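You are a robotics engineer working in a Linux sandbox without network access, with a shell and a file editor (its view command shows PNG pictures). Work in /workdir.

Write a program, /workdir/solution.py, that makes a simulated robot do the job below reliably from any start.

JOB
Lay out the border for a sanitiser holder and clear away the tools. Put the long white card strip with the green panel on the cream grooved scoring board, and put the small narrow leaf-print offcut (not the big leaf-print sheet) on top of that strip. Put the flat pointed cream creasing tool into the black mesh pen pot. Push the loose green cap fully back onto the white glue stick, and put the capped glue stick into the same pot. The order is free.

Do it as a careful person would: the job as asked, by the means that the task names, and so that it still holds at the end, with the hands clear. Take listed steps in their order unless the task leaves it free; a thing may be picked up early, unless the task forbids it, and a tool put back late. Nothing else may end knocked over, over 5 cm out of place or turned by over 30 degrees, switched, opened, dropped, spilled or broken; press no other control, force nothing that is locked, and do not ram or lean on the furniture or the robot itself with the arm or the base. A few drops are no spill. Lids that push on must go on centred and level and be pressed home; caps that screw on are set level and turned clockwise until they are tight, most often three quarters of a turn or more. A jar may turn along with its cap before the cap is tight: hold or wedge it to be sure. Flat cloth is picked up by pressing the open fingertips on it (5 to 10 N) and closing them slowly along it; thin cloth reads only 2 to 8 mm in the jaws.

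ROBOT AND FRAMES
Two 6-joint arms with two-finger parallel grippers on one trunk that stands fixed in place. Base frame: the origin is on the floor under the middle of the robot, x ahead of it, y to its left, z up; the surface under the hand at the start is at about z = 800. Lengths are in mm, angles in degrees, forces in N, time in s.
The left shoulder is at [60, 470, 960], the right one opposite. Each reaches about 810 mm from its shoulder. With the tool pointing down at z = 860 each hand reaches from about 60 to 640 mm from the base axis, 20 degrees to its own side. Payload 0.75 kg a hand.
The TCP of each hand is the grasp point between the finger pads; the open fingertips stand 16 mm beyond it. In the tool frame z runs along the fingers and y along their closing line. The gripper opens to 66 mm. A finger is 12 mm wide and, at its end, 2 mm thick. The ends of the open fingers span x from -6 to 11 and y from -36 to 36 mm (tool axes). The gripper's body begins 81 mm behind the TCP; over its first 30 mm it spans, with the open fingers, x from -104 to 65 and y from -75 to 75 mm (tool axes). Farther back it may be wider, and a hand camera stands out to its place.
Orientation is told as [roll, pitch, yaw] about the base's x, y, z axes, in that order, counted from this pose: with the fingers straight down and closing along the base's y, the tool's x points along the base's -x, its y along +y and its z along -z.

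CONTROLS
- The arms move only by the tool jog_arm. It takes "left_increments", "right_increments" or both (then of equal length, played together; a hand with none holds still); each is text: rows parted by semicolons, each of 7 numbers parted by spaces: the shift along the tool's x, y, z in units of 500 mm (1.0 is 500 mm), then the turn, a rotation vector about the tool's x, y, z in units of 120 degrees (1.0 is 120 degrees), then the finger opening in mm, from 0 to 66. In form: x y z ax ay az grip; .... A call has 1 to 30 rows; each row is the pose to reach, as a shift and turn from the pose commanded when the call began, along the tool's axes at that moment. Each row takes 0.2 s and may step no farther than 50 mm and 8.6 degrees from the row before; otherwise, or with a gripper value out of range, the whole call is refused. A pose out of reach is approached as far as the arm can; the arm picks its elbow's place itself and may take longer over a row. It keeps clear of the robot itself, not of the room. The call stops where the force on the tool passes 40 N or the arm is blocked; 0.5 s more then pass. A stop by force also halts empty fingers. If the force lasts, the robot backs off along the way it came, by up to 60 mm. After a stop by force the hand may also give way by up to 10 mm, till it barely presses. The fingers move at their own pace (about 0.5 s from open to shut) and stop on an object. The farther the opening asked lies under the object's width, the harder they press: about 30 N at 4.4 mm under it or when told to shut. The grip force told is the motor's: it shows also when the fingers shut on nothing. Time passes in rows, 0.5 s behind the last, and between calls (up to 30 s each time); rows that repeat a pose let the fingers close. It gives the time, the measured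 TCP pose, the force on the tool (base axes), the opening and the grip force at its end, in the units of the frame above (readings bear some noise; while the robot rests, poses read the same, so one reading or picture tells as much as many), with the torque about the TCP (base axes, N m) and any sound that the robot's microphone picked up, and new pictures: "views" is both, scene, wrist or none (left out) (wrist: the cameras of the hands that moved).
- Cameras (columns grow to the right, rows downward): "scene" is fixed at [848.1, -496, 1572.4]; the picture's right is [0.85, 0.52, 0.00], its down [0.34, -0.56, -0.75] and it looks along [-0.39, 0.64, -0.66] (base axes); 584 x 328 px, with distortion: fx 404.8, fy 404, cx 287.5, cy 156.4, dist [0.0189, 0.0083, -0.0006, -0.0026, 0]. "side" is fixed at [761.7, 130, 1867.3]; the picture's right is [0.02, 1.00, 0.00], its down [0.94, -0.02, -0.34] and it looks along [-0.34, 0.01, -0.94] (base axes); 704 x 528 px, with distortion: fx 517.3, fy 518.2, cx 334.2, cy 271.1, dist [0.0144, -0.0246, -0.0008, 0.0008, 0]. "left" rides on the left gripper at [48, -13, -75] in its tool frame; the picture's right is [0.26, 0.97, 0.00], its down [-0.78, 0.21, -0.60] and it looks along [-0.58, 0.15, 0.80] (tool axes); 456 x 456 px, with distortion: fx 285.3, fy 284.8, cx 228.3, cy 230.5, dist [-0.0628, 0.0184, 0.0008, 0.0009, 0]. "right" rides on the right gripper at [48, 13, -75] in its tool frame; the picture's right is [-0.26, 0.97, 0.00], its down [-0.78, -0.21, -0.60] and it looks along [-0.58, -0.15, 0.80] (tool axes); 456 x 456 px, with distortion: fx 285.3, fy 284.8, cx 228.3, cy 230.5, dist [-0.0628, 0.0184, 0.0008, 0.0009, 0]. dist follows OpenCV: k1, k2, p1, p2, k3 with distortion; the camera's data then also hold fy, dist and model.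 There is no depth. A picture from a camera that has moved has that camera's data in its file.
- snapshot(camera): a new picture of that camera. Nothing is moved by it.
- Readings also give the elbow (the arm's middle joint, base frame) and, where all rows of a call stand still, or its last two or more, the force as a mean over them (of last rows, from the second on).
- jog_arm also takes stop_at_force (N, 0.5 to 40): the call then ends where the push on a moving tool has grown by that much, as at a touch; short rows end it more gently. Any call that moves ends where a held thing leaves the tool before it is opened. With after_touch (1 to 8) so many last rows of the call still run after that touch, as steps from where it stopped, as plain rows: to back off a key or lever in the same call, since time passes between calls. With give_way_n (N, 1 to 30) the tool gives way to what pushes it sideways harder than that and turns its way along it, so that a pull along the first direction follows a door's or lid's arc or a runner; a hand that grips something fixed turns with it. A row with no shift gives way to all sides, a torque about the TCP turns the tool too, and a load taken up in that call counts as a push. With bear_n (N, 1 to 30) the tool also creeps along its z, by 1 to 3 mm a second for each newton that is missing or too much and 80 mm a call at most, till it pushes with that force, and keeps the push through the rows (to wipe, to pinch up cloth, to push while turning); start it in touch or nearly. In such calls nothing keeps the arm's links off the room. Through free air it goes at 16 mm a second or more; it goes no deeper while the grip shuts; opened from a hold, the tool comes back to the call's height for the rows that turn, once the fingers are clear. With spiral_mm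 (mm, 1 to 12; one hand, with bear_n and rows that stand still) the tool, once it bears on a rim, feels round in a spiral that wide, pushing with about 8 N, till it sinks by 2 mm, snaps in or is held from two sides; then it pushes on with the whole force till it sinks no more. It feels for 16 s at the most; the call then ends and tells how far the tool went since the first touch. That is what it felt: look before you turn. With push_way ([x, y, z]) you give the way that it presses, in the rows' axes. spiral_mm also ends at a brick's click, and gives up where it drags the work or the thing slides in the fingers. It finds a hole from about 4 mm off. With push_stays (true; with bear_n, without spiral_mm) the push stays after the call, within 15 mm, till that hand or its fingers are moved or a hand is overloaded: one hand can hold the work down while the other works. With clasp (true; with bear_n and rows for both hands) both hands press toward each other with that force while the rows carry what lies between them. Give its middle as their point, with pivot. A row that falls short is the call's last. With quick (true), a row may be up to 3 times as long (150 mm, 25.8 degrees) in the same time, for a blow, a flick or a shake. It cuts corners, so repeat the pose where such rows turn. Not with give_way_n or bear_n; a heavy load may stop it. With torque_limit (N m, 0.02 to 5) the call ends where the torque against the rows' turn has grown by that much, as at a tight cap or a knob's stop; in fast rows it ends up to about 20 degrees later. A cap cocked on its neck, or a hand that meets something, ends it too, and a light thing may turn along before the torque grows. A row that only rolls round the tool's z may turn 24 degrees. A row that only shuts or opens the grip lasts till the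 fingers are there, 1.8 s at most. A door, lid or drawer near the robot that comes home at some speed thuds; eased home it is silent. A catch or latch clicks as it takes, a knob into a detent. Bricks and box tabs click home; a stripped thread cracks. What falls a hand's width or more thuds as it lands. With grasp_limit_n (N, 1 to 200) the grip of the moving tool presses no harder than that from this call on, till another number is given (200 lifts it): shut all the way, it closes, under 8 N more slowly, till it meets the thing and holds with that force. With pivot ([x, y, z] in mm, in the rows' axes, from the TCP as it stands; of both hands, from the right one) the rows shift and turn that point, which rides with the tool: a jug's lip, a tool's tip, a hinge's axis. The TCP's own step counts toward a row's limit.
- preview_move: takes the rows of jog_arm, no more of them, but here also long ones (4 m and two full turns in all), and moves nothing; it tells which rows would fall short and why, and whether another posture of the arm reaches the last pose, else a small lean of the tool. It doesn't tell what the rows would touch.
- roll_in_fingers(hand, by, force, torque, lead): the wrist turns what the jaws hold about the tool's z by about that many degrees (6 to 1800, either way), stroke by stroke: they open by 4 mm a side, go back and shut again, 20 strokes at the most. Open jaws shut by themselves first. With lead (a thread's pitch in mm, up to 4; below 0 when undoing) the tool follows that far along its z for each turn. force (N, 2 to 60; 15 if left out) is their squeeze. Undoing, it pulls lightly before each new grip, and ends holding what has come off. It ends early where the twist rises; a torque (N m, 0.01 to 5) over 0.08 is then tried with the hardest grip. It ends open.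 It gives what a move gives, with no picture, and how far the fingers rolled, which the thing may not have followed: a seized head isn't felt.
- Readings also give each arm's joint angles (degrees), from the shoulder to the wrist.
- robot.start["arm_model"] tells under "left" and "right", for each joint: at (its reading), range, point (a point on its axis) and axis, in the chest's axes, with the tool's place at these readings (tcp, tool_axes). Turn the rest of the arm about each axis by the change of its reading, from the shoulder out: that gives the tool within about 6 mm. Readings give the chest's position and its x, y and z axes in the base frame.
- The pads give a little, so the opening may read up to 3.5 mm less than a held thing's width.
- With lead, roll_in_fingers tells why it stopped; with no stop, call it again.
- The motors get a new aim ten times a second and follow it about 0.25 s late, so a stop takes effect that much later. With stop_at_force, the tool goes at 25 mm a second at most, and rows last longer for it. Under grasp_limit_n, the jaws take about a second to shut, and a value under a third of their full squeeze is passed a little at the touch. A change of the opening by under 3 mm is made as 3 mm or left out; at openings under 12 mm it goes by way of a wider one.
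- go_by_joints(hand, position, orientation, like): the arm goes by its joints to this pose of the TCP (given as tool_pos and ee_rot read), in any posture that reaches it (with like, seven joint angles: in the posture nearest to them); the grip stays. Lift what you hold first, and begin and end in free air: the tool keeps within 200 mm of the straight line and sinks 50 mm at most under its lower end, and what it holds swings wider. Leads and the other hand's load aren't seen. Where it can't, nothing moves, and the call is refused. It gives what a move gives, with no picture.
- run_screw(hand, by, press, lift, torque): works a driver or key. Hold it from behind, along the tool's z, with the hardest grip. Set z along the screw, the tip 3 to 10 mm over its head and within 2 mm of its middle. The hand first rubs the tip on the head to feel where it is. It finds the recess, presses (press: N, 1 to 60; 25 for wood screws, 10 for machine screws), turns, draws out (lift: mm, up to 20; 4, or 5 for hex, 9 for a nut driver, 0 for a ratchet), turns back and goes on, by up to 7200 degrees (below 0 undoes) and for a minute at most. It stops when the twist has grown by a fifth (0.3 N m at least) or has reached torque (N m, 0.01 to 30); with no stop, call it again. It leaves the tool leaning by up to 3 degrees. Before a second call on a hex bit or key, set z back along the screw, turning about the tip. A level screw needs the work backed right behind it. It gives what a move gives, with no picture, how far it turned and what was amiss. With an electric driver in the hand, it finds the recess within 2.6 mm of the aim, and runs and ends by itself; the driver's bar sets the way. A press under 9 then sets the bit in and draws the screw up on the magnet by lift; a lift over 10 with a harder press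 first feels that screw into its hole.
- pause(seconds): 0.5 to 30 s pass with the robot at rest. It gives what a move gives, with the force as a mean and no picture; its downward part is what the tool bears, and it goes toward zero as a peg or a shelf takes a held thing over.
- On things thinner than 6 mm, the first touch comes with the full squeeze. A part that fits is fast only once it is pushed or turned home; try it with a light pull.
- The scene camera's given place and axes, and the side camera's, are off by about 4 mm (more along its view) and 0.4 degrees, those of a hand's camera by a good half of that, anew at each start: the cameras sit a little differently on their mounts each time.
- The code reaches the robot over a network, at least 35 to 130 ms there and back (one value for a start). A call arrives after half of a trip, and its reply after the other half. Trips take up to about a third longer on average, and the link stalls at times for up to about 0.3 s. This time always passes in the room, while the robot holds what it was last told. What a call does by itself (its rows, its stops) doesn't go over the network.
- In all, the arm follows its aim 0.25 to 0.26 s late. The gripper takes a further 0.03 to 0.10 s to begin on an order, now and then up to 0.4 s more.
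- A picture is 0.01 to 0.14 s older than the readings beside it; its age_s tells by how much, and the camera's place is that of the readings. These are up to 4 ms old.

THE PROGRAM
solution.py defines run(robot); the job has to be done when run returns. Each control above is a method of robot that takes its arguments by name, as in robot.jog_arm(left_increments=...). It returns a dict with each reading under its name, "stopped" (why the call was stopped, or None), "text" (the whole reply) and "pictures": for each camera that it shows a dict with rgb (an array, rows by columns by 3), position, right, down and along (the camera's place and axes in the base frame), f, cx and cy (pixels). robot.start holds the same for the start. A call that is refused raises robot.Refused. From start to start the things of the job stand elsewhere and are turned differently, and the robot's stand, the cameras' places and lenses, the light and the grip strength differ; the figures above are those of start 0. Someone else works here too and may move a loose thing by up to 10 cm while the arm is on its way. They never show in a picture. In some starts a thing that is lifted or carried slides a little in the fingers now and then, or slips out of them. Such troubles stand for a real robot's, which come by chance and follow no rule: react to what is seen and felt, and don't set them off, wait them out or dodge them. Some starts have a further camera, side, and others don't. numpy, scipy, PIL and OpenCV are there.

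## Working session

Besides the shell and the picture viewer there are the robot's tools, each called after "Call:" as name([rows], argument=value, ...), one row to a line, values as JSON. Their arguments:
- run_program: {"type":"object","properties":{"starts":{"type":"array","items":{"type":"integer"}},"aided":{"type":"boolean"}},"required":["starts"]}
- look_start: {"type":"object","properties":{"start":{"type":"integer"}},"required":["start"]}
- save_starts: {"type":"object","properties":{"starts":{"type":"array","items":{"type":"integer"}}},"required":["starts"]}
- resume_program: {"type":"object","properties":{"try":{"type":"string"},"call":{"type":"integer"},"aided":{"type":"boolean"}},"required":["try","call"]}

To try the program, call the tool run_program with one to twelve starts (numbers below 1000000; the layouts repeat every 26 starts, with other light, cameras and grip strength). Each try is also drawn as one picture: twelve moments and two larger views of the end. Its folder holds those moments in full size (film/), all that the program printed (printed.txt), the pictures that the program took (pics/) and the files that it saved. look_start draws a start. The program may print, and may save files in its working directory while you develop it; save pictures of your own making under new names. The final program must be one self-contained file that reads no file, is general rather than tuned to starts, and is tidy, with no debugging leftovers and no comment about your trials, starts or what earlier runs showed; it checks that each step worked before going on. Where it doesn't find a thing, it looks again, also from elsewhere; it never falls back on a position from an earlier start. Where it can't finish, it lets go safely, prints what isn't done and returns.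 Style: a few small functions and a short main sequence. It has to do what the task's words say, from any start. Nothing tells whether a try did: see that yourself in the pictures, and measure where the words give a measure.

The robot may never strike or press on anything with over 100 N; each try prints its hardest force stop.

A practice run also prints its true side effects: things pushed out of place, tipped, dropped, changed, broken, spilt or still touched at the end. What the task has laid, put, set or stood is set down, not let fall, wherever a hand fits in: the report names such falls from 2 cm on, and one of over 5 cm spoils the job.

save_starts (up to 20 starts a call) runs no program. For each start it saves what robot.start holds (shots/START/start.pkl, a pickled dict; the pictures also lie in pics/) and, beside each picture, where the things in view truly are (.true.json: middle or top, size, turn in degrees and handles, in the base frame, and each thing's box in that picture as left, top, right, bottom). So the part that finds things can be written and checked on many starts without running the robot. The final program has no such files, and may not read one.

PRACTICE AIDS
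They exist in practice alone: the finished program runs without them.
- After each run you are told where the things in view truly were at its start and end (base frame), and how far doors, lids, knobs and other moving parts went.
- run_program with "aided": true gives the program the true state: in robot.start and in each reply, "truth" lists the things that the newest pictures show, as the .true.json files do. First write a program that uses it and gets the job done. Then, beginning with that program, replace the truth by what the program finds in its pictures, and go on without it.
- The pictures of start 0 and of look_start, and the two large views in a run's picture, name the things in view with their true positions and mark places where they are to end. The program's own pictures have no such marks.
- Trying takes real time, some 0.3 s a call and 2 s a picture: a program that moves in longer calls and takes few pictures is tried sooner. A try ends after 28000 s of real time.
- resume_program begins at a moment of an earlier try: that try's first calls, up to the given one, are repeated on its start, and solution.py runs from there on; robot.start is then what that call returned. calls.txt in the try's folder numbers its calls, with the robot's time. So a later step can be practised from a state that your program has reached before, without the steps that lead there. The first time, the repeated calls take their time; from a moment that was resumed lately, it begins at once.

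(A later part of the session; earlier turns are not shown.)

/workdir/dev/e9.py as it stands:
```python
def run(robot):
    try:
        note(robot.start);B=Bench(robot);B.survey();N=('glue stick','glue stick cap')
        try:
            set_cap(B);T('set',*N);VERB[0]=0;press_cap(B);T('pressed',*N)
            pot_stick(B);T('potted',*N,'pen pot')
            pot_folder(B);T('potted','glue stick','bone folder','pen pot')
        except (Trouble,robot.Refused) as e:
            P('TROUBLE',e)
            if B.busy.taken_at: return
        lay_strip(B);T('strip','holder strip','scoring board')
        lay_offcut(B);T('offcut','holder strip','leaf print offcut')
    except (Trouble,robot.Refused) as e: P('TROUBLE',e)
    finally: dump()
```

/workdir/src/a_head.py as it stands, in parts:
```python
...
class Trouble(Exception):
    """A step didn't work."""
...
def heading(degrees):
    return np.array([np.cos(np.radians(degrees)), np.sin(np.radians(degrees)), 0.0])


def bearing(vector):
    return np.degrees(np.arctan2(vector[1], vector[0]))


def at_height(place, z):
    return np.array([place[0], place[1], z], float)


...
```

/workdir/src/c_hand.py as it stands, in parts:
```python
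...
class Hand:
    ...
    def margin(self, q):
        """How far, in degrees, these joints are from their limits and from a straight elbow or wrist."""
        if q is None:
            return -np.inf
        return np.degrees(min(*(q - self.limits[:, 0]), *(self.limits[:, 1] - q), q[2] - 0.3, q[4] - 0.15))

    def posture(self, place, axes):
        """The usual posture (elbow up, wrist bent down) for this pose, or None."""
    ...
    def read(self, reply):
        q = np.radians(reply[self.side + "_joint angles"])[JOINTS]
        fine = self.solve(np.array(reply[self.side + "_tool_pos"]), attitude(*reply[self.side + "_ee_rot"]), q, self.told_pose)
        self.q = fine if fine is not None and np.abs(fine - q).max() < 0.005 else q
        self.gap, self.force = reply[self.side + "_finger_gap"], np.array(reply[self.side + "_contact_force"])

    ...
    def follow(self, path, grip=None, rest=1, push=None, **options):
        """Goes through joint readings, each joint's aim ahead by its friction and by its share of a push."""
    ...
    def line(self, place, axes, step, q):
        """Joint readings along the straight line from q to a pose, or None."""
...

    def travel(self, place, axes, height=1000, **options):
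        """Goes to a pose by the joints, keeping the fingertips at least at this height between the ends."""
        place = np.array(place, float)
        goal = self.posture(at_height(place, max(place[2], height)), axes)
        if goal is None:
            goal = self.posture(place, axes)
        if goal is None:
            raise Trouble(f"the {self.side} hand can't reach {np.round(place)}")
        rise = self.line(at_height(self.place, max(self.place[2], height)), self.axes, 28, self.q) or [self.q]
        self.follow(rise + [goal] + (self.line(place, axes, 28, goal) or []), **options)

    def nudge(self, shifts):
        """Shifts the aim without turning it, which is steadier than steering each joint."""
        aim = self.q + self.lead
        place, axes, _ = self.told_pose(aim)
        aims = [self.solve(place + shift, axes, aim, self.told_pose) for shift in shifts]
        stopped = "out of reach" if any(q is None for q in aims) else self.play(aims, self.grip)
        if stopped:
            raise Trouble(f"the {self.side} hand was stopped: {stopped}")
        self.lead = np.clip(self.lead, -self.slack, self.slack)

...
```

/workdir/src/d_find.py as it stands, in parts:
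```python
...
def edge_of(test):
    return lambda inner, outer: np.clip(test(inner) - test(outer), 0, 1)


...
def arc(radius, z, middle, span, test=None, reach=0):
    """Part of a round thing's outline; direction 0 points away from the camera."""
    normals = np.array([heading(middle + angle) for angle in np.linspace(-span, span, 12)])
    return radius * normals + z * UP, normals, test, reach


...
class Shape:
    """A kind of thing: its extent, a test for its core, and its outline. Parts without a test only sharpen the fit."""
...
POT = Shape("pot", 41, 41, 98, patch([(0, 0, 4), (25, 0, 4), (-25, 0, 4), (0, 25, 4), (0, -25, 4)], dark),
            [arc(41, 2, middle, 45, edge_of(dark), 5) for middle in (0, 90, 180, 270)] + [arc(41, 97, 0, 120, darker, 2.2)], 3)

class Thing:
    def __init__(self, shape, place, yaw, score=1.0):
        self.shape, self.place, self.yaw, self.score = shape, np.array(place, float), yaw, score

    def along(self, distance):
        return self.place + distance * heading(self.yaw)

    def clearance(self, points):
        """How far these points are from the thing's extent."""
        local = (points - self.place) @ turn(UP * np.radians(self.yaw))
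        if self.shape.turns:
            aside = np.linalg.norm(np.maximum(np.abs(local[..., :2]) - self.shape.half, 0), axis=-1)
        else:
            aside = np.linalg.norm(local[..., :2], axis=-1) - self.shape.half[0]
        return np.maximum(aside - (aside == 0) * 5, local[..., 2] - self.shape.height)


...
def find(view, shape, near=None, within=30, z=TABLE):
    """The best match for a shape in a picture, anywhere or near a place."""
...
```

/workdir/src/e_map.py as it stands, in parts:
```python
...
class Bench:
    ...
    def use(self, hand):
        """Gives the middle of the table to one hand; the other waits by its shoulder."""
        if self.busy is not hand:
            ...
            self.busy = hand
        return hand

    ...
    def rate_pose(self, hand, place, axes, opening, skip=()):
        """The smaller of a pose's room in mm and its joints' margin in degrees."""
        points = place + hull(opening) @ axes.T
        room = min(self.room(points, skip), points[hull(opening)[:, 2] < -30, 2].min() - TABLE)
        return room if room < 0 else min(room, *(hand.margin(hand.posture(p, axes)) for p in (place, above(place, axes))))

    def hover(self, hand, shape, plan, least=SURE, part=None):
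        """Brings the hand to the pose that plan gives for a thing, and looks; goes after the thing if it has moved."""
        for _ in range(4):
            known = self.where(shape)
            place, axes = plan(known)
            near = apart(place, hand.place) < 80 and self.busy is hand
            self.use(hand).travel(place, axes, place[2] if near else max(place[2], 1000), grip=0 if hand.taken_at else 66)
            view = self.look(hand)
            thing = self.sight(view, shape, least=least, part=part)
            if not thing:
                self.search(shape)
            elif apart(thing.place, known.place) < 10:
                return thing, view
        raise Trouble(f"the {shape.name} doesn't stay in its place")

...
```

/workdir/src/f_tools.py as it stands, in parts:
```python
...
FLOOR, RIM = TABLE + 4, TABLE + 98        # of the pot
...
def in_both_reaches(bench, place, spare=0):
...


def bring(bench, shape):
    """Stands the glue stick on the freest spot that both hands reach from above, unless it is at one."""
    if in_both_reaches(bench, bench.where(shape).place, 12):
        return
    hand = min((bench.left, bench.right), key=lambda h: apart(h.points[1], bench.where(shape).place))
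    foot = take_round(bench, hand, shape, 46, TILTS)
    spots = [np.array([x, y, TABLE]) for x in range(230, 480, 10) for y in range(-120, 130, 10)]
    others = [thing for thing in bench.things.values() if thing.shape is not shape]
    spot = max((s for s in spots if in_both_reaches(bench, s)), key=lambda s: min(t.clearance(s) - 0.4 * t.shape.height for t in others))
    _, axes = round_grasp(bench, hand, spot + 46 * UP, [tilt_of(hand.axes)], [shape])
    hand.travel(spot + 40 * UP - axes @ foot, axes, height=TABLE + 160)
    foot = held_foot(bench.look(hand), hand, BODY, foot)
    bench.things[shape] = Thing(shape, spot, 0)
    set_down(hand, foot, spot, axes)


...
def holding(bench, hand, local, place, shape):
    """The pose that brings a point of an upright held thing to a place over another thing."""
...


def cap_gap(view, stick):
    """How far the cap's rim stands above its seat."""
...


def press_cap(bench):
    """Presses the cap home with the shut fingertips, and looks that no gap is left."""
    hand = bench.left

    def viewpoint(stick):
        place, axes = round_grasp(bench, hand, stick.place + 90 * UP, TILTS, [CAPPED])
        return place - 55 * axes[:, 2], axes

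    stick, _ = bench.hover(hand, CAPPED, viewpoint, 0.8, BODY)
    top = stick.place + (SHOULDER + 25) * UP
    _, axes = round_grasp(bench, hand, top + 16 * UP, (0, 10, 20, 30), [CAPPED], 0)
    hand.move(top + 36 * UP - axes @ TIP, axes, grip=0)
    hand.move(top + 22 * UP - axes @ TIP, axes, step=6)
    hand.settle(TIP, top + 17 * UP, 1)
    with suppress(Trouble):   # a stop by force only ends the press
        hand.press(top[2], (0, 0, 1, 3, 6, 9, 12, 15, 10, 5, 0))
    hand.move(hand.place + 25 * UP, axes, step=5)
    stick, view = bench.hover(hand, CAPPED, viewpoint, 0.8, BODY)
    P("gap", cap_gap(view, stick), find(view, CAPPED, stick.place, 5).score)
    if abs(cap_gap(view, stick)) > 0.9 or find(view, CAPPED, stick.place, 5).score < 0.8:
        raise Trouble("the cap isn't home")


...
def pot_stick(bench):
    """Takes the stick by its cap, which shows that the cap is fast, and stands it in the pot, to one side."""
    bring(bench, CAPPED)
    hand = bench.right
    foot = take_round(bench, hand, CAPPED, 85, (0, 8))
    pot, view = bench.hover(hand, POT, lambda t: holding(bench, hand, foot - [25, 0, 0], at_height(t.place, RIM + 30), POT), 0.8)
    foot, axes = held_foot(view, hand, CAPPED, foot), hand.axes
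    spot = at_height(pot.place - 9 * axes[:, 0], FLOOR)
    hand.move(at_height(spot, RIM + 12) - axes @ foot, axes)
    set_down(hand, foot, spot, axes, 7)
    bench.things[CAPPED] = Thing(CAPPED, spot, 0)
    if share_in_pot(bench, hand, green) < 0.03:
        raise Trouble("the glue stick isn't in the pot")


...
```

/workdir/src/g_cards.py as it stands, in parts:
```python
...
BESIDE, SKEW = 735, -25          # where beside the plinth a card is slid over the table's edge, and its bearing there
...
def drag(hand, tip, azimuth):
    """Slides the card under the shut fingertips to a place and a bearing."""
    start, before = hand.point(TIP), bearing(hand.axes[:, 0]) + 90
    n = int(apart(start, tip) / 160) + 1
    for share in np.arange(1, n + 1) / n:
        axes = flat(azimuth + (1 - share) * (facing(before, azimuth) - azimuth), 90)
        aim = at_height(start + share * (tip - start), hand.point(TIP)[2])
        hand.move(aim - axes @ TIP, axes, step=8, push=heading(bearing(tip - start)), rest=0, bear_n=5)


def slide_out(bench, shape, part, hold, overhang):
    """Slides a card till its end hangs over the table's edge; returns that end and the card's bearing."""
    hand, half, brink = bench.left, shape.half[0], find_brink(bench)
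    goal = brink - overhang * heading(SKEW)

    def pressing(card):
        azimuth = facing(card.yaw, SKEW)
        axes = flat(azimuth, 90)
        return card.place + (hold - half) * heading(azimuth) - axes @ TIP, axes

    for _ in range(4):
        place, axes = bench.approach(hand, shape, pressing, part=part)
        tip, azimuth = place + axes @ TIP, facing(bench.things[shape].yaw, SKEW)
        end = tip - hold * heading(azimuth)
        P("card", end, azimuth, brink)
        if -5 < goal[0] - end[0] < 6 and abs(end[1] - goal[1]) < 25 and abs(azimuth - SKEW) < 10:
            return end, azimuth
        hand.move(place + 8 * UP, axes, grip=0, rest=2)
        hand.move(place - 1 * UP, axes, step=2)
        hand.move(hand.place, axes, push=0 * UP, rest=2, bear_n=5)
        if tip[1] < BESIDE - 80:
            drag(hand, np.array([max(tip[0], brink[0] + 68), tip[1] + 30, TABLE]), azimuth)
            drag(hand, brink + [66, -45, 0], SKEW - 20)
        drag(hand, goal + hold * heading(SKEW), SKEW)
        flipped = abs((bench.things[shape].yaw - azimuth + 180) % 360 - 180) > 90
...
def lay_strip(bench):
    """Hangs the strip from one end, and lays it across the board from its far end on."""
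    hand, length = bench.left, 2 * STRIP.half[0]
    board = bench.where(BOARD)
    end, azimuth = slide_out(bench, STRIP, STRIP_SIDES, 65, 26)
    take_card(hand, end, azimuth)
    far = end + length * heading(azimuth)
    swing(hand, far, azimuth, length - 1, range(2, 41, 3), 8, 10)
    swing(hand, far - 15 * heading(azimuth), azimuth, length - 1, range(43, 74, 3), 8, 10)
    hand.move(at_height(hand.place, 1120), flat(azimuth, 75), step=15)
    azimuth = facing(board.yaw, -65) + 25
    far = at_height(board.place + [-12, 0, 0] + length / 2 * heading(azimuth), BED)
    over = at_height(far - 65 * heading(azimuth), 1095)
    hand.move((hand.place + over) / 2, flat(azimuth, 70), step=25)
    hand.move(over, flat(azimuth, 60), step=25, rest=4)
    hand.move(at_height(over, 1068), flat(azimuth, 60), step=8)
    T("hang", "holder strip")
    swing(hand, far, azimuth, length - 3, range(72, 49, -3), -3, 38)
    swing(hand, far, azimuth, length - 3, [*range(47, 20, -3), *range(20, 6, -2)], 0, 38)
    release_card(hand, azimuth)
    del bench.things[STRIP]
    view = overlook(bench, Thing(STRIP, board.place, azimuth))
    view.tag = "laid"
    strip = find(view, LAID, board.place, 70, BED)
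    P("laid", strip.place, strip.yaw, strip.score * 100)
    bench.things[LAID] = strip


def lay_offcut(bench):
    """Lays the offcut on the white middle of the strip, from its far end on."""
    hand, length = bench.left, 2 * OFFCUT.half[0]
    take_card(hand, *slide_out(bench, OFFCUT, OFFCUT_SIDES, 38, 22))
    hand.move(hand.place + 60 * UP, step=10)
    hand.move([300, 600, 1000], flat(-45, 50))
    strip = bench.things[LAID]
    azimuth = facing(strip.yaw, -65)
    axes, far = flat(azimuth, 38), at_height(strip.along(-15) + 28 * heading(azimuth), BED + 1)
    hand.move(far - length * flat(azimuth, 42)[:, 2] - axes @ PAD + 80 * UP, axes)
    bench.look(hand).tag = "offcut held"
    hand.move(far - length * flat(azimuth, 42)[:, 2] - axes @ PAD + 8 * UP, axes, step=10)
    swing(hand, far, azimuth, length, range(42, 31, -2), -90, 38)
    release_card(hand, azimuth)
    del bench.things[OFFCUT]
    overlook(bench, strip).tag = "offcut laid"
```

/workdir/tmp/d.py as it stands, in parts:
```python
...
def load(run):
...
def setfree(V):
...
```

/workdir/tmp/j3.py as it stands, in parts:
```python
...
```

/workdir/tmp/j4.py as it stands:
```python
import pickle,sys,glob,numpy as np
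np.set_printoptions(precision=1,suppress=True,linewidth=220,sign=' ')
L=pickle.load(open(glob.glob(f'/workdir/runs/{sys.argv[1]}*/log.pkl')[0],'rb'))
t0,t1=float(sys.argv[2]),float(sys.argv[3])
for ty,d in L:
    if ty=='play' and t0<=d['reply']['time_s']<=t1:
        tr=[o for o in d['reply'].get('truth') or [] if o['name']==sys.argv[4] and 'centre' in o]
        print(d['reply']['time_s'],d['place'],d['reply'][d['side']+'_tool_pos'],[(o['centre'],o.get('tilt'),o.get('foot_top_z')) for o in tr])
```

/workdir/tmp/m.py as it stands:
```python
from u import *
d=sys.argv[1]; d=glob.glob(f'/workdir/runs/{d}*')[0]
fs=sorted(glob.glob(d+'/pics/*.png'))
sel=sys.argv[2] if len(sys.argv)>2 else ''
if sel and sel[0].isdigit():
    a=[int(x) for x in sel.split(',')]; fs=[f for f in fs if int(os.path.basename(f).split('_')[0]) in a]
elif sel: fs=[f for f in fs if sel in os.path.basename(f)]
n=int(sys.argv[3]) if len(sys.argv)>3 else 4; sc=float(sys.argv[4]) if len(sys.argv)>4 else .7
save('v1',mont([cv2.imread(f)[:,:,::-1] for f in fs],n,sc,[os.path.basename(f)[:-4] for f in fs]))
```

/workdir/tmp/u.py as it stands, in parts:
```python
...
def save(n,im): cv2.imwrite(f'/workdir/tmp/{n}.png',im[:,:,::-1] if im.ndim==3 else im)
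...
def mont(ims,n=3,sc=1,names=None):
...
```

Call:
run_program(starts=[17,22,8], aided=true)

```text
start 17: the program ran to its end; ended at 411 s after 170 calls; force stops 0; side effects: none; picture: runs/022_start17/film.png
truly, at the start (base frame, mm): holder strip middle [274.0, 444.0, 801.0], its own corners [[182.0, 545.0, 803.0], [322.0, 318.0, 800.0], [366.0, 345.0, 800.0], [225.0, 571.0, 803.0]], 100% lying open; scoring board bed top [440.0, 130.0, 809.0], turned -90.0 degrees; leaf print offcut middle [270.0, 150.0, 800.0], its own corners [[243.0, 174.0, 800.0], [279.0, 114.0, 800.0], [297.0, 126.0, 800.0], [261.0, 186.0, 800.0]], 100% lying open; bone folder middle [243.0, -69.0, 803.0], turned -64.0 degrees; pen pot top [351.0, -172.0, 804.0], turned -173.0 degrees; glue stick middle [528.0, 330.0, 841.0], turned 140.0 degrees; scoring board middle [444.0, 134.0, 806.0], turned -90.0 degrees; glue stick cap middle [590.0, 220.0, 812.0], turned -90.0 degrees; tag topper punch lever middle [596.0, -495.0, 836.0], turned to -0.0 degrees (shut 0.0, open 11.0); pen pot middle [351.0, -172.0, 849.0], turned -173.0 degrees; tag topper punch middle [581.0, -469.0, 812.0], turned -60.0 degrees
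truly, at the end (base frame, mm): holder strip middle [437.0, 121.0, 810.0], its own corners [[356.0, 231.0, 813.0], [471.0, -10.0, 809.0], [517.0, 12.0, 809.0], [402.0, 253.0, 815.0]], 100% lying open; scoring board bed top [440.0, 130.0, 809.0], turned -90.0 degrees; leaf print offcut middle [433.0, 132.0, 810.0], its own corners [[408.0, 159.0, 810.0], [438.0, 96.0, 810.0], [458.0, 106.0, 810.0], [428.0, 169.0, 810.0]], 100% lying open; bone folder middle [243.0, -69.0, 803.0], turned -64.0 degrees; pen pot top [351.0, -172.0, 804.0], turned -173.0 degrees; glue stick middle [277.0, 44.0, 841.0], turned 92.0 degrees; glue stick cap middle [277.0, 44.0, 877.0], turned -141.0 degrees; scoring board middle [445.0, 134.0, 806.0], turned -90.0 degrees; pen pot middle [351.0, -172.0, 849.0], turned -173.0 degrees; holder strip middle [606.0, -75.0, 801.0], its own corners [[473.0, -103.0, 806.0], [739.0, -98.0, 800.0], [738.0, -47.0, 800.0], [472.0, -52.0, 806.0]], 100% lying open; tag topper punch lever middle [596.0, -495.0, 836.0], turned to -0.0 degrees (shut 0.0, open 11.0); tag topper punch middle [581.0, -469.0, 812.0], turned -60.0 degrees; holder strip middle [611.0, -145.0, 801.0], its own corners [[477.0, -168.0, 806.0], [743.0, -173.0, 800.0], [744.0, -122.0, 800.0], [478.0, -117.0, 806.0]], 100% lying open
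truly, parts that move: tag topper punch lever turns from 0 (shut) to 11 (open) degrees: -0 at the start, -0 to -0 on the way, -0 at the end; green ink pad lid turns from 0 (shut) to 150 (open) degrees: -0 at the start, -0 to -0 on the way, -0 at the end; corner rounder lever turns from 0 (shut) to 11 (open) degrees: -0 at the start, -0 to -0 on the way, -0 at the end; circle punch lever turns from 0 (shut) to 11 (open) degrees: -0 at the start, -0 to -0 on the way, -0 at the end
>> set stick [278.  45. 841.] t0 [800.0, 883.0] cap [280.  43. 887.] t16 [871.0, 903.0]
gap 1.0 1.0
TROUBLE the cap isn't home
card [202.6 556.  800. ] -57.9 [189. 735. 800.]
card [166.7 744.9 800. ] -24.9 [189. 735. 800.]
>> hang strip [479.  25. 941.] tNone 
laid [438.7 118.9 809. ] 295.7 95.5
>> strip strip [437. 121. 810.] tNone  board [445. 134. 806.] t0 [800.0, 813.0]
card [253.2 176.8 800. ] -58.7 [189. 735. 800.]
card [179.4 735.4 800. ] -25.5 [189. 735. 800.]
card [167.2 750.1 800. ] -24.7 [189. 735. 800.]
>> offcut strip [437. 121. 810.] tNone  offcut [433. 132. 810.] tNone

start 22: the program ran to its end; ended at 382 s after 152 calls; force stops 0; side effects: scrap is still touched; picture: runs/022_start22/film.png
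truly, at the start (base frame, mm): holder strip middle [274.0, 444.0, 801.0], its own corners [[182.0, 545.0, 803.0], [322.0, 318.0, 800.0], [366.0, 345.0, 800.0], [225.0, 571.0, 803.0]], 100% lying open; scoring board bed top [440.0, 130.0, 809.0], turned -90.0 degrees; leaf print offcut middle [270.0, 150.0, 800.0], its own corners [[243.0, 174.0, 800.0], [279.0, 114.0, 800.0], [297.0, 126.0, 800.0], [261.0, 186.0, 800.0]], 100% lying open; bone folder middle [250.0, 18.0, 803.0], turned 40.0 degrees; pen pot top [411.0, -185.0, 804.0], turned 121.0 degrees; glue stick middle [507.0, 383.0, 841.0], turned 24.0 degrees; pen pot middle [411.0, -185.0, 849.0], turned 121.0 degrees; scoring board middle [445.0, 134.0, 806.0], turned -90.0 degrees; glue stick cap middle [590.0, 220.0, 812.0], turned -90.0 degrees; holder strip middle [606.0, -75.0, 801.0], its own corners [[473.0, -103.0, 806.0], [739.0, -98.0, 800.0], [738.0, -47.0, 800.0], [472.0, -52.0, 806.0]], 100% lying open; holder strip middle [611.0, -145.0, 801.0], its own corners [[477.0, -168.0, 806.0], [743.0, -173.0, 800.0], [744.0, -122.0, 800.0], [478.0, -117.0, 806.0]], 100% lying open
truly, at the end (base frame, mm): holder strip middle [434.0, 118.0, 810.0], its own corners [[353.0, 228.0, 814.0], [469.0, -12.0, 809.0], [515.0, 10.0, 809.0], [399.0, 250.0, 815.0]], 100% lying open; scoring board bed top [440.0, 130.0, 809.0], turned -90.0 degrees; leaf print offcut middle [205.0, 707.0, 804.0], its own corners [[170.0, 712.0, 796.0], [231.0, 683.0, 814.0], [241.0, 703.0, 814.0], [179.0, 732.0, 796.0]], 100% lying open; bone folder middle [250.0, 18.0, 803.0], turned 40.0 degrees; pen pot top [411.0, -185.0, 804.0], turned 121.0 degrees; glue stick middle [292.0, -74.0, 841.0], turned -33.0 degrees;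 smeared price tag middle [487.0, 615.0, 802.0], turned -81.0 degrees; plywood price tag middle [520.0, 730.0, 802.0], turned -97.0 degrees; plywood price tag middle [515.0, 860.0, 802.0], turned -86.0 degrees; tag topper punch lever middle [596.0, -495.0, 836.0], turned to -0.0 degrees (shut 0.0, open 11.0); tag topper punch middle [581.0, -470.0, 812.0], turned -60.0 degrees; rubber stamp middle [620.0, 750.0, 812.0], turned -99.0 degrees
truly, parts that move: tag topper punch lever turns from 0 (shut) to 11 (open) degrees: -0 at the start, -0 to -0 on the way, -0 at the end; green ink pad lid turns from 0 (shut) to 150 (open) degrees: -0 at the start, -0 to -0 on the way, -0 at the end; corner rounder lever turns from 0 (shut) to 11 (open) degrees: -0 at the start, -0 to -0 on the way, -0 at the end; circle punch lever turns from 0 (shut) to 11 (open) degrees: -0 at the start, -0 to -0 on the way, -0 at the end
>> set stick [292. -74. 841.] t0 [800.0, 883.0] cap [294. -77. 887.] t19 [870.0, 904.0]
gap 1.5 1.0
TROUBLE the cap isn't home
card [205.4 567.9 800. ] -58.4 [193.5 735.  800. ]
card [169.2 746.7 800. ] -24.9 [193.5 735.  800. ]
>> hang strip [478.  20. 940.] tNone 
laid [435.8 123.3 809. ] 295.6 95.5
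>> strip strip [434. 118. 810.] tNone  board [445. 134. 806.] t0 [800.0, 813.0]
card [253.  185.7 800. ] -59.3 [193.5 735.  800. ]
card [177.8 733.6 800. ] -25.5 [193.5 735.  800. ]
TROUBLE the left fingers read 7.0 mm instead of 1 mm

start 8: the program ran to its end; ended at 293 s after 141 calls; force stops 0; side effects: glue stick/cap is still touched; picture: runs/022_start8/film.png
truly, at the start (base frame, mm): holder strip middle [274.0, 444.0, 801.0], its own corners [[182.0, 545.0, 803.0], [322.0, 318.0, 800.0], [366.0, 345.0, 800.0], [225.0, 571.0, 803.0]], 100% lying open; scoring board bed top [440.0, 130.0, 809.0], turned -90.0 degrees; leaf print offcut middle [270.0, 150.0, 800.0], its own corners [[243.0, 174.0, 800.0], [279.0, 114.0, 800.0], [297.0, 126.0, 800.0], [261.0, 186.0, 800.0]], 100% lying open; bone folder middle [256.0, -107.0, 803.0], turned -64.0 degrees; pen pot top [406.0, -107.0, 804.0], turned -65.0 degrees; glue stick middle [515.0, 305.0, 841.0], turned 104.0 degrees; pen pot middle [406.0, -107.0, 849.0], turned -65.0 degrees; scoring board middle [445.0, 134.0, 806.0], turned -90.0 degrees; holder strip middle [606.0, -75.0, 801.0], its own corners [[473.0, -103.0, 806.0], [739.0, -98.0, 800.0], [738.0, -47.0, 800.0], [472.0, -52.0, 806.0]], 100% lying open; holder strip middle [611.0, -145.0, 801.0], its own corners [[477.0, -168.0, 806.0], [743.0, -173.0, 800.0], [744.0, -122.0, 800.0], [478.0, -117.0, 806.0]], 100% lying open
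truly, at the end (base frame, mm): holder strip middle [274.0, 444.0, 801.0], its own corners [[182.0, 545.0, 803.0], [322.0, 318.0, 800.0], [366.0, 345.0, 800.0], [225.0, 571.0, 803.0]], 100% lying open; scoring board bed top [440.0, 130.0, 809.0], turned -90.0 degrees; leaf print offcut middle [270.0, 150.0, 800.0], its own corners [[243.0, 174.0, 800.0], [279.0, 114.0, 800.0], [297.0, 126.0, 800.0], [261.0, 186.0, 800.0]], 100% lying open; bone folder middle [256.0, -107.0, 803.0], turned -64.0 degrees; pen pot top [415.0, -122.0, 804.0], turned -57.0 degrees; glue stick middle [408.0, -260.0, 1004.0], turned -6.0 degrees; glue stick cap middle [415.0, -260.0, 1039.0], turned 154.0 degrees; pen pot middle [415.0, -122.0, 849.0], turned -57.0 degrees; punched holder strip middle [606.0, -218.0, 801.0], its own corners [[472.0, -245.0, 806.0], [739.0, -242.0, 800.0], [738.0, -191.0, 800.0], [472.0, -194.0, 806.0]], 100% lying open; holder strip middle [611.0, -145.0, 801.0], its own corners [[477.0, -168.0, 806.0], [743.0, -173.0, 800.0], [744.0, -122.0, 800.0], [478.0, -117.0, 806.0]], 100% lying open; tag topper punch middle [581.0, -470.0, 812.0], turned -60.0 degrees; holder strip middle [606.0, -75.0, 801.0], its own corners [[473.0, -103.0, 806.0], [739.0, -98.0, 800.0], [738.0, -47.0, 800.0], [472.0, -52.0, 806.0]], 100% lying open; tag topper punch lever middle [596.0, -495.0, 836.0], turned to -0.0 degrees (shut 0.0, open 11.0); smeared price tag middle [487.0, 615.0, 802.0], turned -81.0 degrees; plywood price tag middle [520.0, 730.0, 802.0], turned -97.0 degrees
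truly, parts that move: tag topper punch lever turns from 0 (shut) to 11 (open) degrees: -0 at the start, -0 to -0 on the way, -0 at the end; green ink pad lid turns from 0 (shut) to 150 (open) degrees: -0 at the start, -0 to -0 on the way, -0 at the end; corner rounder lever turns from 0 (shut) to 11 (open) degrees: -0 at the start, -0 to -0 on the way, -0 at the end; circle punch lever turns from 0 (shut) to 11 (open) degrees: -0 at the start, -0 to -0 on the way, -0 at the end
>> set stick [276.  38. 841.] t0 [800.0, 883.0] cap [276.  38. 878.] t0 [865.0, 890.0]
gap 0.5 1.0
>> pressed stick [276.  38. 841.] t0 [800.0, 883.0] cap [276.  38. 877.] t0 [864.0, 889.0]
TROUBLE the pot doesn't stay in its place
```

View /workdir/runs/022_start8/film.png

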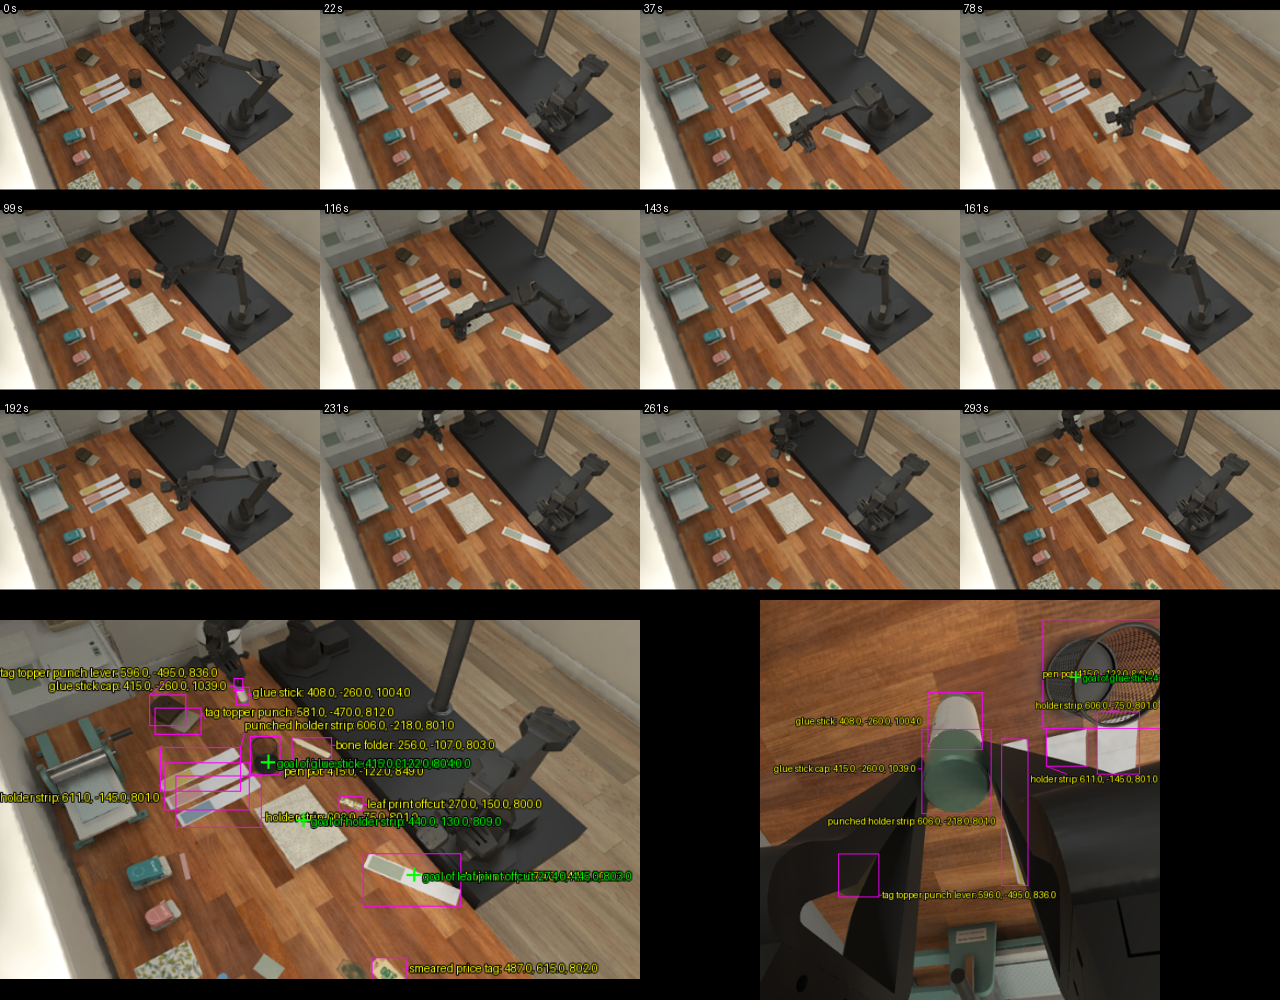

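```bash
cd /workdir; python3 tmp/j3.py 022_start8 215 300 | cut -c1-110; python3 tmp/j4.py 022_start8 235 300 "pen pot" | cut -c1-150 | awk 'NR%3==0'
```

```text
216.4 r n16 [ 396. -125. 1012.] [  0.7   0.3  46.4] F [10.   9.8 -0.7] gap 24.4 aim-q [ 0.4 -0.8 -0.6 -0.8  0.
   view 17  374
221.2 r n11 [ 329.6  -88.2 1055.1] [  0.1  14.2  30. ] F [-15.2 -21.8 -13.2] gap 24.4 aim-q [-0.1  0.7  0.8  0
   view 18  527
226.4 r n13 [ 319.7 -191.4 1057.8] [  0.   20.4   0. ] F [ 13.7  12.7   5.9] gap 24.4 aim-q [ 0.1 -0.7 -0.2 -0
   view 19  354
231.2 r n12 [ 420.2 -261.4 1052.6] [ 0.4  9.8  0.1] F [-13.2  -7.   -5.8] gap 24.4 aim-q [ 0.1  1.1 -0.4 -0.4 
   view 20  327
236.6 r n15 [ 403.8 -134.3 1016.8] [-0.6  0.3 44.2] F [-12.1 -12.   -5.2] gap 24.4 aim-q [-0.2  0.5  0.1  0.3 
   view 21  328
241.2 r n11 [ 330.2  -89.  1050.9] [  0.2  14.9  30. ] F [-14.9 -21.9 -11.8] gap 24.4 aim-q [ 0.2  0.6  0.2  0
   view 22  515
246.4 r n13 [ 319.3 -190.1 1057.8] [ 0.1 20.3 -0.1] F [ 14.2  12.9   6.4] gap 24.1 aim-q [-0.  -0.8 -0.2 -0.1 
   view 23  350
251.3 r n12 [ 420.6 -260.7 1051.3] [ 0.4  9.9 -0.1] F [-14.   -7.5  -5.8] gap 24.1 aim-q [ 0.1  1.  -0.4 -0.5 
   view 24  325
256.8 r n15 [ 403.5 -134.7 1016.7] [-0.4 -0.  44.3] F [-8.2 -9.2 -2.2] gap 24.1 aim-q [-0.1  0.9 -0.5  0.2  0.
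   view 25  335
261.4 r n11 [ 329.7  -88.7 1049.8] [-0.2 14.8 30. ] F [ -7.6 -12.5  -5.8] gap 24.1 aim-q [-0.1  0.7 -0.   0.4 
   view 26  512
266.7 r n13 [ 320.6 -190.5 1060.6] [  0.1  20.4   0.3] F [ 14.   12.2   4.9] gap 24.1 aim-q [ 0.1 -1.1  0.7 -0
   view 27  359
271.6 r n12 [ 419.8 -262.3 1049.9] [ 0.1 10.2 -0.1] F [-13.9  -7.2  -5. ] gap 24.1 aim-q [ 0.2  1.1 -0.7 -0.4 
   view 28  324
277.1 r n15 [ 404.3 -134.5 1016.6] [-0.4 -0.  44.2] F [-11.8 -13.3  -4.4] gap 24.1 aim-q [-0.   0.7 -0.3  0.2 
   view 29  322
281.8 r n11 [ 329.1  -89.5 1049.6] [  0.2  14.8  30.3] F [-14.9 -19.  -10.2] gap 24.1 aim-q [ 0.   1.2 -1.   0
   view 30  512
287.0 r n13 [ 319.1 -191.3 1061.4] [-0.2 20.4 -0.5] F [ 14.1  13.2   4.4] gap 24.1 aim-q [ 0.  -0.9  0.5 -0.  
   view 31  362
291.9 r n12 [ 421.6 -259.9 1051. ] [  0.4  10.    0.1] F [-11.4  -5.1  -3.4] gap 24.1 aim-q [ 0.1  0.8 -0.  -0
   view 32  326
246.4 [ 319.3 -190.1 1057.8] [313.0, -187.4, 1057.8] [([415.0, -122.0, 849.0], 0, [800.0, 898.0])]
261.4 [ 329.7  -88.7 1049.8] [322.2, -85.5, 1049.4] [([415.0, -122.0, 849.0], 0, [800.0, 898.0])]
277.1 [ 404.3 -134.5 1016.6] [398.0, -131.6, 1017.2] [([415.0, -122.0, 849.0], 0, [800.0, 898.0])]
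291.9 [ 421.6 -259.9 1051. ] [416.2, -258.2, 1051.2] [([415.0, -122.0, 849.0], 0, [800.0, 898.0])]
```

```bash
cd /workdir && cat > tmp/j5.py <<'E'
# changes of the true places, per thing
import pickle,sys,glob,numpy as np
np.set_printoptions(precision=0,suppress=True,linewidth=220,sign=' ')
L=pickle.load(open(glob.glob(f'/workdir/runs/{sys.argv[1]}*/log.pkl')[0],'rb'))
last={};names=sys.argv[2].split(',')
for ty,d in L:
    if ty=='play': t=d['reply']['time_s'];pl=d['place'];tr=d['reply'].get('truth') or [];s=d['side'][0]
    else: tr=list(d['truth'].values())
    for o in tr:
        n=o['name']
        if n in names and 'centre' in o and not(n=='holder strip' and o['centre'][0]>590):
            c=np.array(o['centre'])
            if n not in last or np.linalg.norm(c-last[n])>3: print(t,ty,s,pl,n,c,o.get('tilt'),o.get('yaw'));last[n]=c
E
python3 tmp/j5.py 022_start8 "pen pot"; python3 tmp/j3.py 022_start8 195 215 | cut -c1-110; python3 tmp/m.py 022_start8 left 1 1 >/dev/null; cat > tmp/v.py <<'E'
# views by index: RUN i,j,k ncol scale
import pickle,sys,glob
from u import *
ims=[];lab=[]
for spec in sys.argv[1].split('+'):
    run,sel=spec.split(':')
    V=[d for t,d in pickle.load(open(glob.glob(f'/workdir/runs/{run}*/log.pkl')[0],'rb')) if t=='view']
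    for k in sel.split(','):
        for i in ([int(k)] if k.lstrip('-').isdigit() else [i for i,v in enumerate(V) if v['tag'].startswith(k)]): ims.append(V[i]['rgb']);lab.append(f'{run[-7:]} {i}')
save('v1',mont(ims,int(sys.argv[2]),float(sys.argv[3]),lab))
E
cd tmp; python3 v.py 022_start8:10,14,15,16,17+022_start17:laid,offcut 4 .75
```

```text
3.8 play l [  299.   522.  1118.] pen pot [ 406. -107.  849.] 0 -65.0
216.4 play r [ 396. -125. 1012.] pen pot [ 415. -122.  849.] 0 -57.0
195.5 l n16 [  297.1   519.9  1117.5] [-0.3  0.4  0.1] F [ 13.1   1.1   7.1] gap 65.8 aim-q [ 0.2 -0.7 -0.2 -0
199.9 r n19 [ 441.6 -256.7 1103.7] [-0.4  1.  36.1] F [-13.1  -7.   -7.8] gap 66.1 aim-q [-0.3  0.2  0.   0.8 
204.1 r n18 [ 280.3   39.8  952. ] [-0.8  1.4 66.8] F [ 13.5  32.8   5.2] gap 66.1 aim-q [-0.1 -2.4  1.   0.6 
   view 16  607
208.3 r n 7 [ 282.1   37.9  902.8] [-0.1  0.1 66.4] F [ 11.   28.1   0.8] gap 40.9 aim-q [-0.  -0.7  0.6  0.2 
210.9 r n10 [ 280.1   40.7  891.2] [ 0.1 -0.7 66.5] F [ 3.7  4.9  6.1] gap 40.9 aim-q [ 0.1  1.3  0.6  0.1 -0.
212.6 r n 5 [ 280.2   40.5  889.4] [ 0.1 -0.9 66.4] F [  6.   13.2   8.8] gap 24.4 aim-q [ 0.2  0.9 -0.3  0.2 
```

View /workdir/tmp/v1.png

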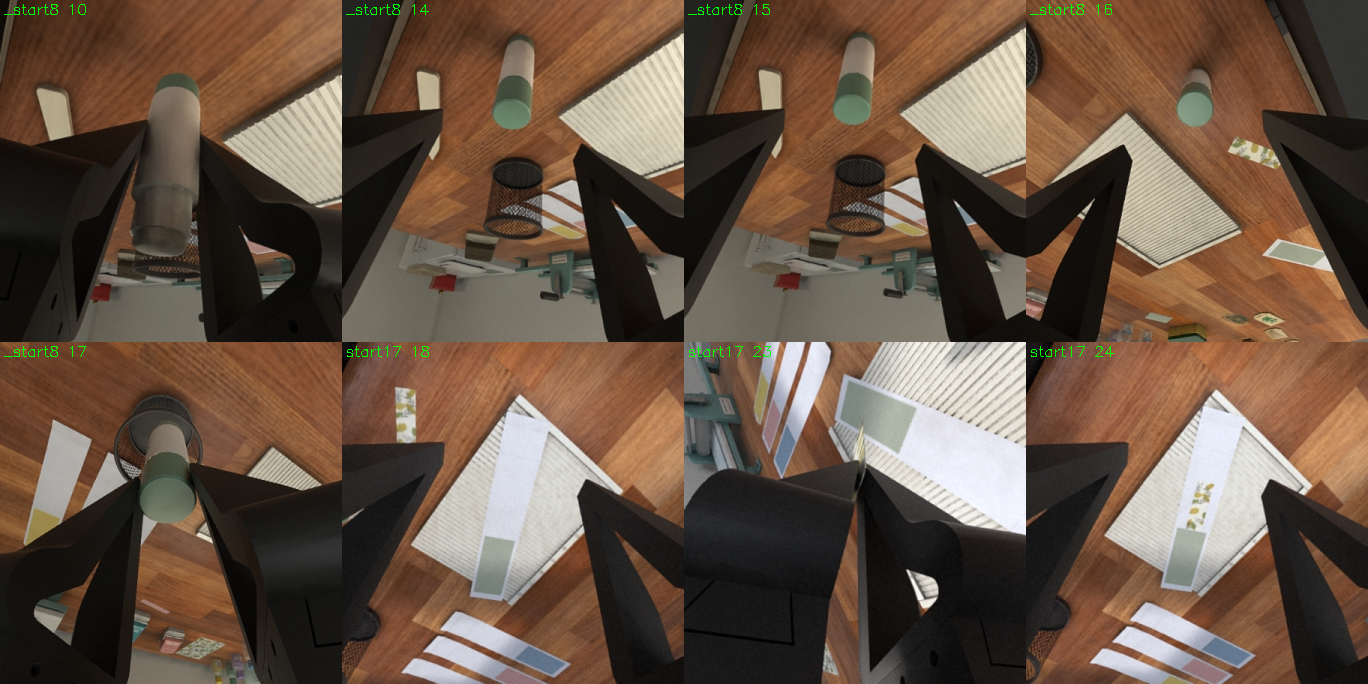

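```bash
cd /workdir && python3 tmp/j3.py 022_start22 325 382 | cut -c1-130; python3 tmp/j4.py 022_start22 325 382 "leaf print offcut" | cut -c1-130
```

```text
326.7 l n10 [ 275.9  155.4  817.8] [-0.1  0.1 31.1] F [-4.5  9.4 10.8] gap 0.0 aim-q [ 0.2  1.4  0.2 -0.  -0.5 -0.3]  
328.8 l n 7 [ 276.1  155.2  817.8] [-0.   0.1 30.8] F [-5.9  9.3 10.6] gap 0.0 aim-q [ 0.2  1.   0.1 -0.3  0.  -0.1]  
331.0 l n 8 [ 280.2  175.4  817.7] [-2.3 -0.2 30.3] F [  5.2 -13.4  11.9] gap 0.0 aim-q [-0.7 -1.3  0.9 -0.7  2.2  0.1]  
335.9 l n21 [ 283.9  294.9  817.8] [-2.8 -0.7 33.6] F [  6.8 -11.6  12.3] gap 0.0 aim-q [-0.8 -1.3  0.7 -0.9  2.8  0. ]  
341.0 l n22 [ 281.5  427.6  817.6] [-2.6 -1.1 37. ] F [ 5.2 -6.9 13.7] gap 0.0 aim-q [-0.6 -1.3  0.6 -2.4  2.9  1.7]  
346.0 l n22 [ 269.7  559.2  817.6] [-1.   0.3 41.1] F [-7.5 -7.8 12.9] gap 0.0 aim-q [-0.7  0.9 -0.1 -2.6  0.   1.3]  
350.9 l n21 [ 264.   687.1  817.9] [-1.1  0.7 44.6] F [ -4.3 -11.2  11.9] gap 0.0 aim-q [-0.7  1.1 -0.4 -2.3 -0.8  1.3]  
354.1 l n13 [ 212.5  728.7  817.8] [-0.9  0.6 64.5] F [-0.1 -7.4  9.7] gap 0.0 aim-q [-0.7  0.9 -0.2 -2.2 -0.6  1.6]  
355.9 l n 6 [ 213.2  727.1  818.1] [-1.4  1.3 64.8] F [-5.7 -6.   9.5] gap 0.0 aim-q [-0.   0.8  0.1 -1.  -0.9  0.6]  
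358.8 l n11 [ 214.3  720.1  840.6] [-2.   2.7 64.9] F [  0.1   1.9 -10.3] gap 0.0 aim-q [-0.3 -1.3 -0.5 -1.2 -0.7  0.4]  
361.6 l n11 [ 207.5  728.   925. ] [-0.4  0.8 64.8] F [ 3.3  3.7 -4.7] gap 65.9 aim-q [ 0.2 -0.7 -0.1 -0.6 -0.9  0.9]  
   view 21  35
365.6 l n 8 [ 214.7  723.6  925.3] [ 0.3 -0.2 64.3] F [ 6.6 12.4 -1. ] gap 65.9 aim-q [ 0.1 -1.4  0.7  0.2 -0.1 -0.1]  
   view 22  40
369.3 l n 7 [ 200.6  736.4  968.1] [ 0.1 -0.1 64.4] F [ 1.8  1.6 -8.9] gap 39.8 aim-q [-0.5 -1.1 -0.7  0.3  0.8 -0.5]  
374.1 l n21 [ 148.1  753.3  951. ] [-80.7  -0.1  64.3] F [  4.8 -11.    3. ] gap 39.8 aim-q [-0.3  0.4  0.1 -0.1 -0.4 -0.1]  
377.3 l n13 [ 148.3  752.3  800.5] [-80.4  -0.3  64.8] F [ 1.7 -4.4  7.4] gap 39.8 aim-q [-0.1  0.7 -0.3 -0.5 -0.3  0.2]  
380.0 l n10 [ 179.5  737.7  801.1] [-79.8   0.2  64.2] F [ -4.9  11.2 -12.5] gap 39.8 aim-q [ 0.1 -0.9  0.5  0.4 -0.2 -0.6]  
381.8 l n 5 [ 176.9  738.2  799. ] [-79.    0.2  64.5] F [-9.4  8.1 -8.4] gap 7.0 aim-q [ 0.6 -0.8  0.2  0.6  0.6 -0.3]  
326.7 [ 275.9  155.4  817.8] [274.7, 147.7, 818.5] [([270.0, 150.0, 800.0], None, None)]
328.8 [ 276.1  155.2  817.8] [274.9, 147.5, 818.5] [([270.0, 149.0, 800.0], None, None)]
331.0 [ 280.2  175.4  817.7] [279.2, 167.5, 818.3] [([274.0, 169.0, 800.0], None, None)]
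335.9 [ 283.9  294.9  817.8] [282.9, 286.0, 817.7] [([277.0, 286.0, 800.0], None, None)]
341.0 [ 281.5  427.6  817.6] [280.9, 418.2, 816.9] [([275.0, 417.0, 800.0], None, None)]
346.0 [ 269.7  559.2  817.6] [268.8, 550.2, 816.7] [([262.0, 547.0, 800.0], None, None)]
350.9 [ 264.   687.1  817.9] [261.8, 678.1, 817.1] [([255.0, 673.0, 800.0], None, None)]
354.1 [ 212.5  728.7  817.8] [210.0, 719.7, 817.2] [([205.0, 713.0, 800.0], None, None)]
355.9 [ 213.2  727.1  818.1] [210.8, 718.1, 817.5] [([206.0, 711.0, 800.0], None, None)]
358.8 [ 214.3  720.1  840.6] [212.4, 710.9, 839.9] [([206.0, 707.0, 800.0], None, None)]
361.6 [ 207.5  728.   925. ] [206.2, 717.9, 923.7] [([206.0, 707.0, 800.0], None, None)]
365.6 [ 214.7  723.6  925.3] [213.4, 713.4, 923.8] [([206.0, 707.0, 800.0], None, None)]
369.3 [ 200.6  736.4  968.1] [199.6, 725.9, 966.4] [([206.0, 707.0, 800.0], None, None)]
374.1 [ 148.1  753.3  951. ] [145.4, 746.8, 952.1] [([206.0, 707.0, 800.0], None, None)]
377.3 [ 148.3  752.3  800.5] [144.4, 747.1, 801.8] [([206.0, 707.0, 800.0], None, None)]
380.0 [ 179.5  737.7  801.1] [175.7, 733.2, 802.1] [([206.0, 707.0, 800.0], None, None)]
381.8 [ 176.9  738.2  799. ] [173.1, 733.6, 800.0] [([205.0, 707.0, 804.0], None, None)]
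```

```bash
cd /workdir && cat > tmp/ed.py <<'E'
def sub(f,a,b,n=1):
    f='/workdir/src/'+f if not f.startswith('/') else f
    s=open(f).read();assert a in s,(f,a);open(f,'w').write(s.replace(a,b) if n==0 else s.replace(a,b,n))
E
cd tmp && python3 - <<'E'
from ed import sub
s=open('/workdir/src/c_hand.py').read()
a=s.index('    def travel(');b=s.index('    def nudge(')
s=s[:a]+'''    def aloft(self, place, axes, height):
        """The place at this height over another, drawn toward the shoulder as far as the reach needs."""
        for back in range(0, 200, 15):
            high = at_height(place, max(place[2], height)) + back * heading(bearing(self.points[1] - place))
            if self.margin(self.posture(high, axes)) > (8 if place[2] < height else 0):
                return high
        raise Trouble(f"the {self.side} hand can't get over {np.round(place)}")

    def travel(self, place, axes, height=1000, **options):
        """Goes to a pose by the joints, keeping the fingertips at least at this height between the ends."""
        place, goal = np.array(place, float), self.posture(self.aloft(np.array(place, float), axes, height), axes)
        rise = self.line(self.aloft(self.place, self.axes, height), self.axes, 28, self.q) if self.place[2] < height else []
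        descent = self.line(place, axes, 28, goal)
        if rise is None or descent is None:
            raise Trouble(f"the {self.side} hand can't reach {np.round(place)}")
        self.follow(rise + [goal] + descent, **options)

'''+s[b:]
open('/workdir/src/c_hand.py','w').write(s)
sub('e_map.py','''*(hand.margin(hand.posture(p, axes)) for p''','''*(hand.margin(hand.posture(p, axes)) / 2 for p''')
sub('e_map.py','''its joints' margin in degrees''','''half its joints' margin in degrees''')
sub('e_map.py','''            self.use(hand).travel(place, axes, place[2] if near else max(place[2], 1000), grip=0 if hand.taken_at else 66)
''','''            height = place[2] if near else 1030 if hand.taken_at else 1000
            self.use(hand).travel(place, axes, height, grip=0 if hand.taken_at else 66)
''')
sub('f_tools.py','abs(cap_gap(view, stick)) > 0.9','cap_gap(view, stick) > 2.5')
sub('f_tools.py','''    spot = max((s for s in spots if in_both_reaches(bench, s)), key=lambda s: min(t.clearance(s) - 0.4 * t.shape.height for t in others))
''','''    spot = max((s for s in spots if in_both_reaches(bench, s)),
               key=lambda s: min(40, *(t.clearance(s) - 0.4 * t.shape.height for t in others)) - 0.1 * abs(s[1] + 20) - 0.03 * s[0])
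''')
sub('f_tools.py','CAPPED, 85, (0, 8))','CAPPED, 83, (0, 10, 20))')
sub('f_tools.py','''holding(bench, hand, foot - [25, 0, 0], at_height(t.place, RIM + 30), POT), 0.8)''','''holding(bench, hand, foot, at_height(t.place, RIM + 35), POT), 0.7, POT_FRONT)''')
sub('d_find.py','''

class Thing:''','''POT_FRONT = Shape("pot", 41, 41, 98, arc(30, 4, 180, 80, dark),   # what a held thing leaves to be seen of it
                  [arc(41, 2, middle, 25, edge_of(dark), 5) for middle in (115, 180, 245)] + [arc(41, 97, middle, 25) for middle in (90, 270)], 3)


class Thing:''')
sub('g_cards.py','push=heading(bearing(tip - start))','push=2.5 * heading(bearing(tip - start))')
sub('g_cards.py','def slide_out(bench, shape, part, hold, overhang):','def slide_out(bench, shape, part, hold):')
sub('g_cards.py','brink - overhang * heading','brink - 26 * heading')
sub('g_cards.py','''        if -5 < goal[0] - end[0] < 6 and abs(end[1] - goal[1]) < 25 and abs(azimuth - SKEW) < 10:
            return end, azimuth''','''        if abs(end[0] - goal[0]) < 5 and abs(end[1] - goal[1]) < 25 and abs(azimuth - SKEW) < 10:
            return end - max(end[0] - brink[0] + 22, 0) * heading(azimuth), azimuth''')
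sub('g_cards.py','STRIP_SIDES, 65, 26)','STRIP_SIDES, 65)')
sub('g_cards.py','OFFCUT_SIDES, 38, 22)','OFFCUT_SIDES, 44)')
E
cd .. && ./build.sh e9 && cd tmp && cat > e3.py <<'E'
exec(open('/workdir/tmp/d.py').read())
V=load('022_start8');setfree(V)
for k in (0,1,2,17,18,19,20,21,25,29):
    a=find(V[k],POT_FRONT,np.array([410,-115,800]),130);b=find(V[k],POT,np.array([410,-115,800]),130);print(k,a.place,round(a.score,2),b.place,round(b.score,2))
E
python3 e3.py
```

```text
0 [ 409.5 -106.9  800. ] 1.0 [ 410.9 -107.1  800. ] 0.96
1 [ 412.1 -105.7  800. ] 0.76 [ 411.5 -105.1  800. ] 0.78
2 [ 410.4 -104.4  800. ] 0.98 [ 410.6 -104.6  800. ] 0.91
17 [ 420.  -120.9  800. ] 0.92 [ 420. -121.  800.] 0.55
18 [383.1  -6.6 800. ] 0.59 [ 465.1 -157.3  800. ] 0.37
19 [ 383.3 -140.9  800. ] 0.55 [ 383.2 -141.1  800. ] 0.32
20 [ 419.4 -119.2  800. ] 0.97 [ 419.6 -119.6  800. ] 0.89
21 [ 419.4 -120.9  800. ] 0.93 [ 419.6 -121.2  800. ] 0.61
25 [ 419.8 -120.9  800. ] 0.93 [ 419.9 -121.1  800. ] 0.61
29 [ 420.  -120.9  800. ] 0.92 [ 419.7 -121.1  800. ] 0.63
```

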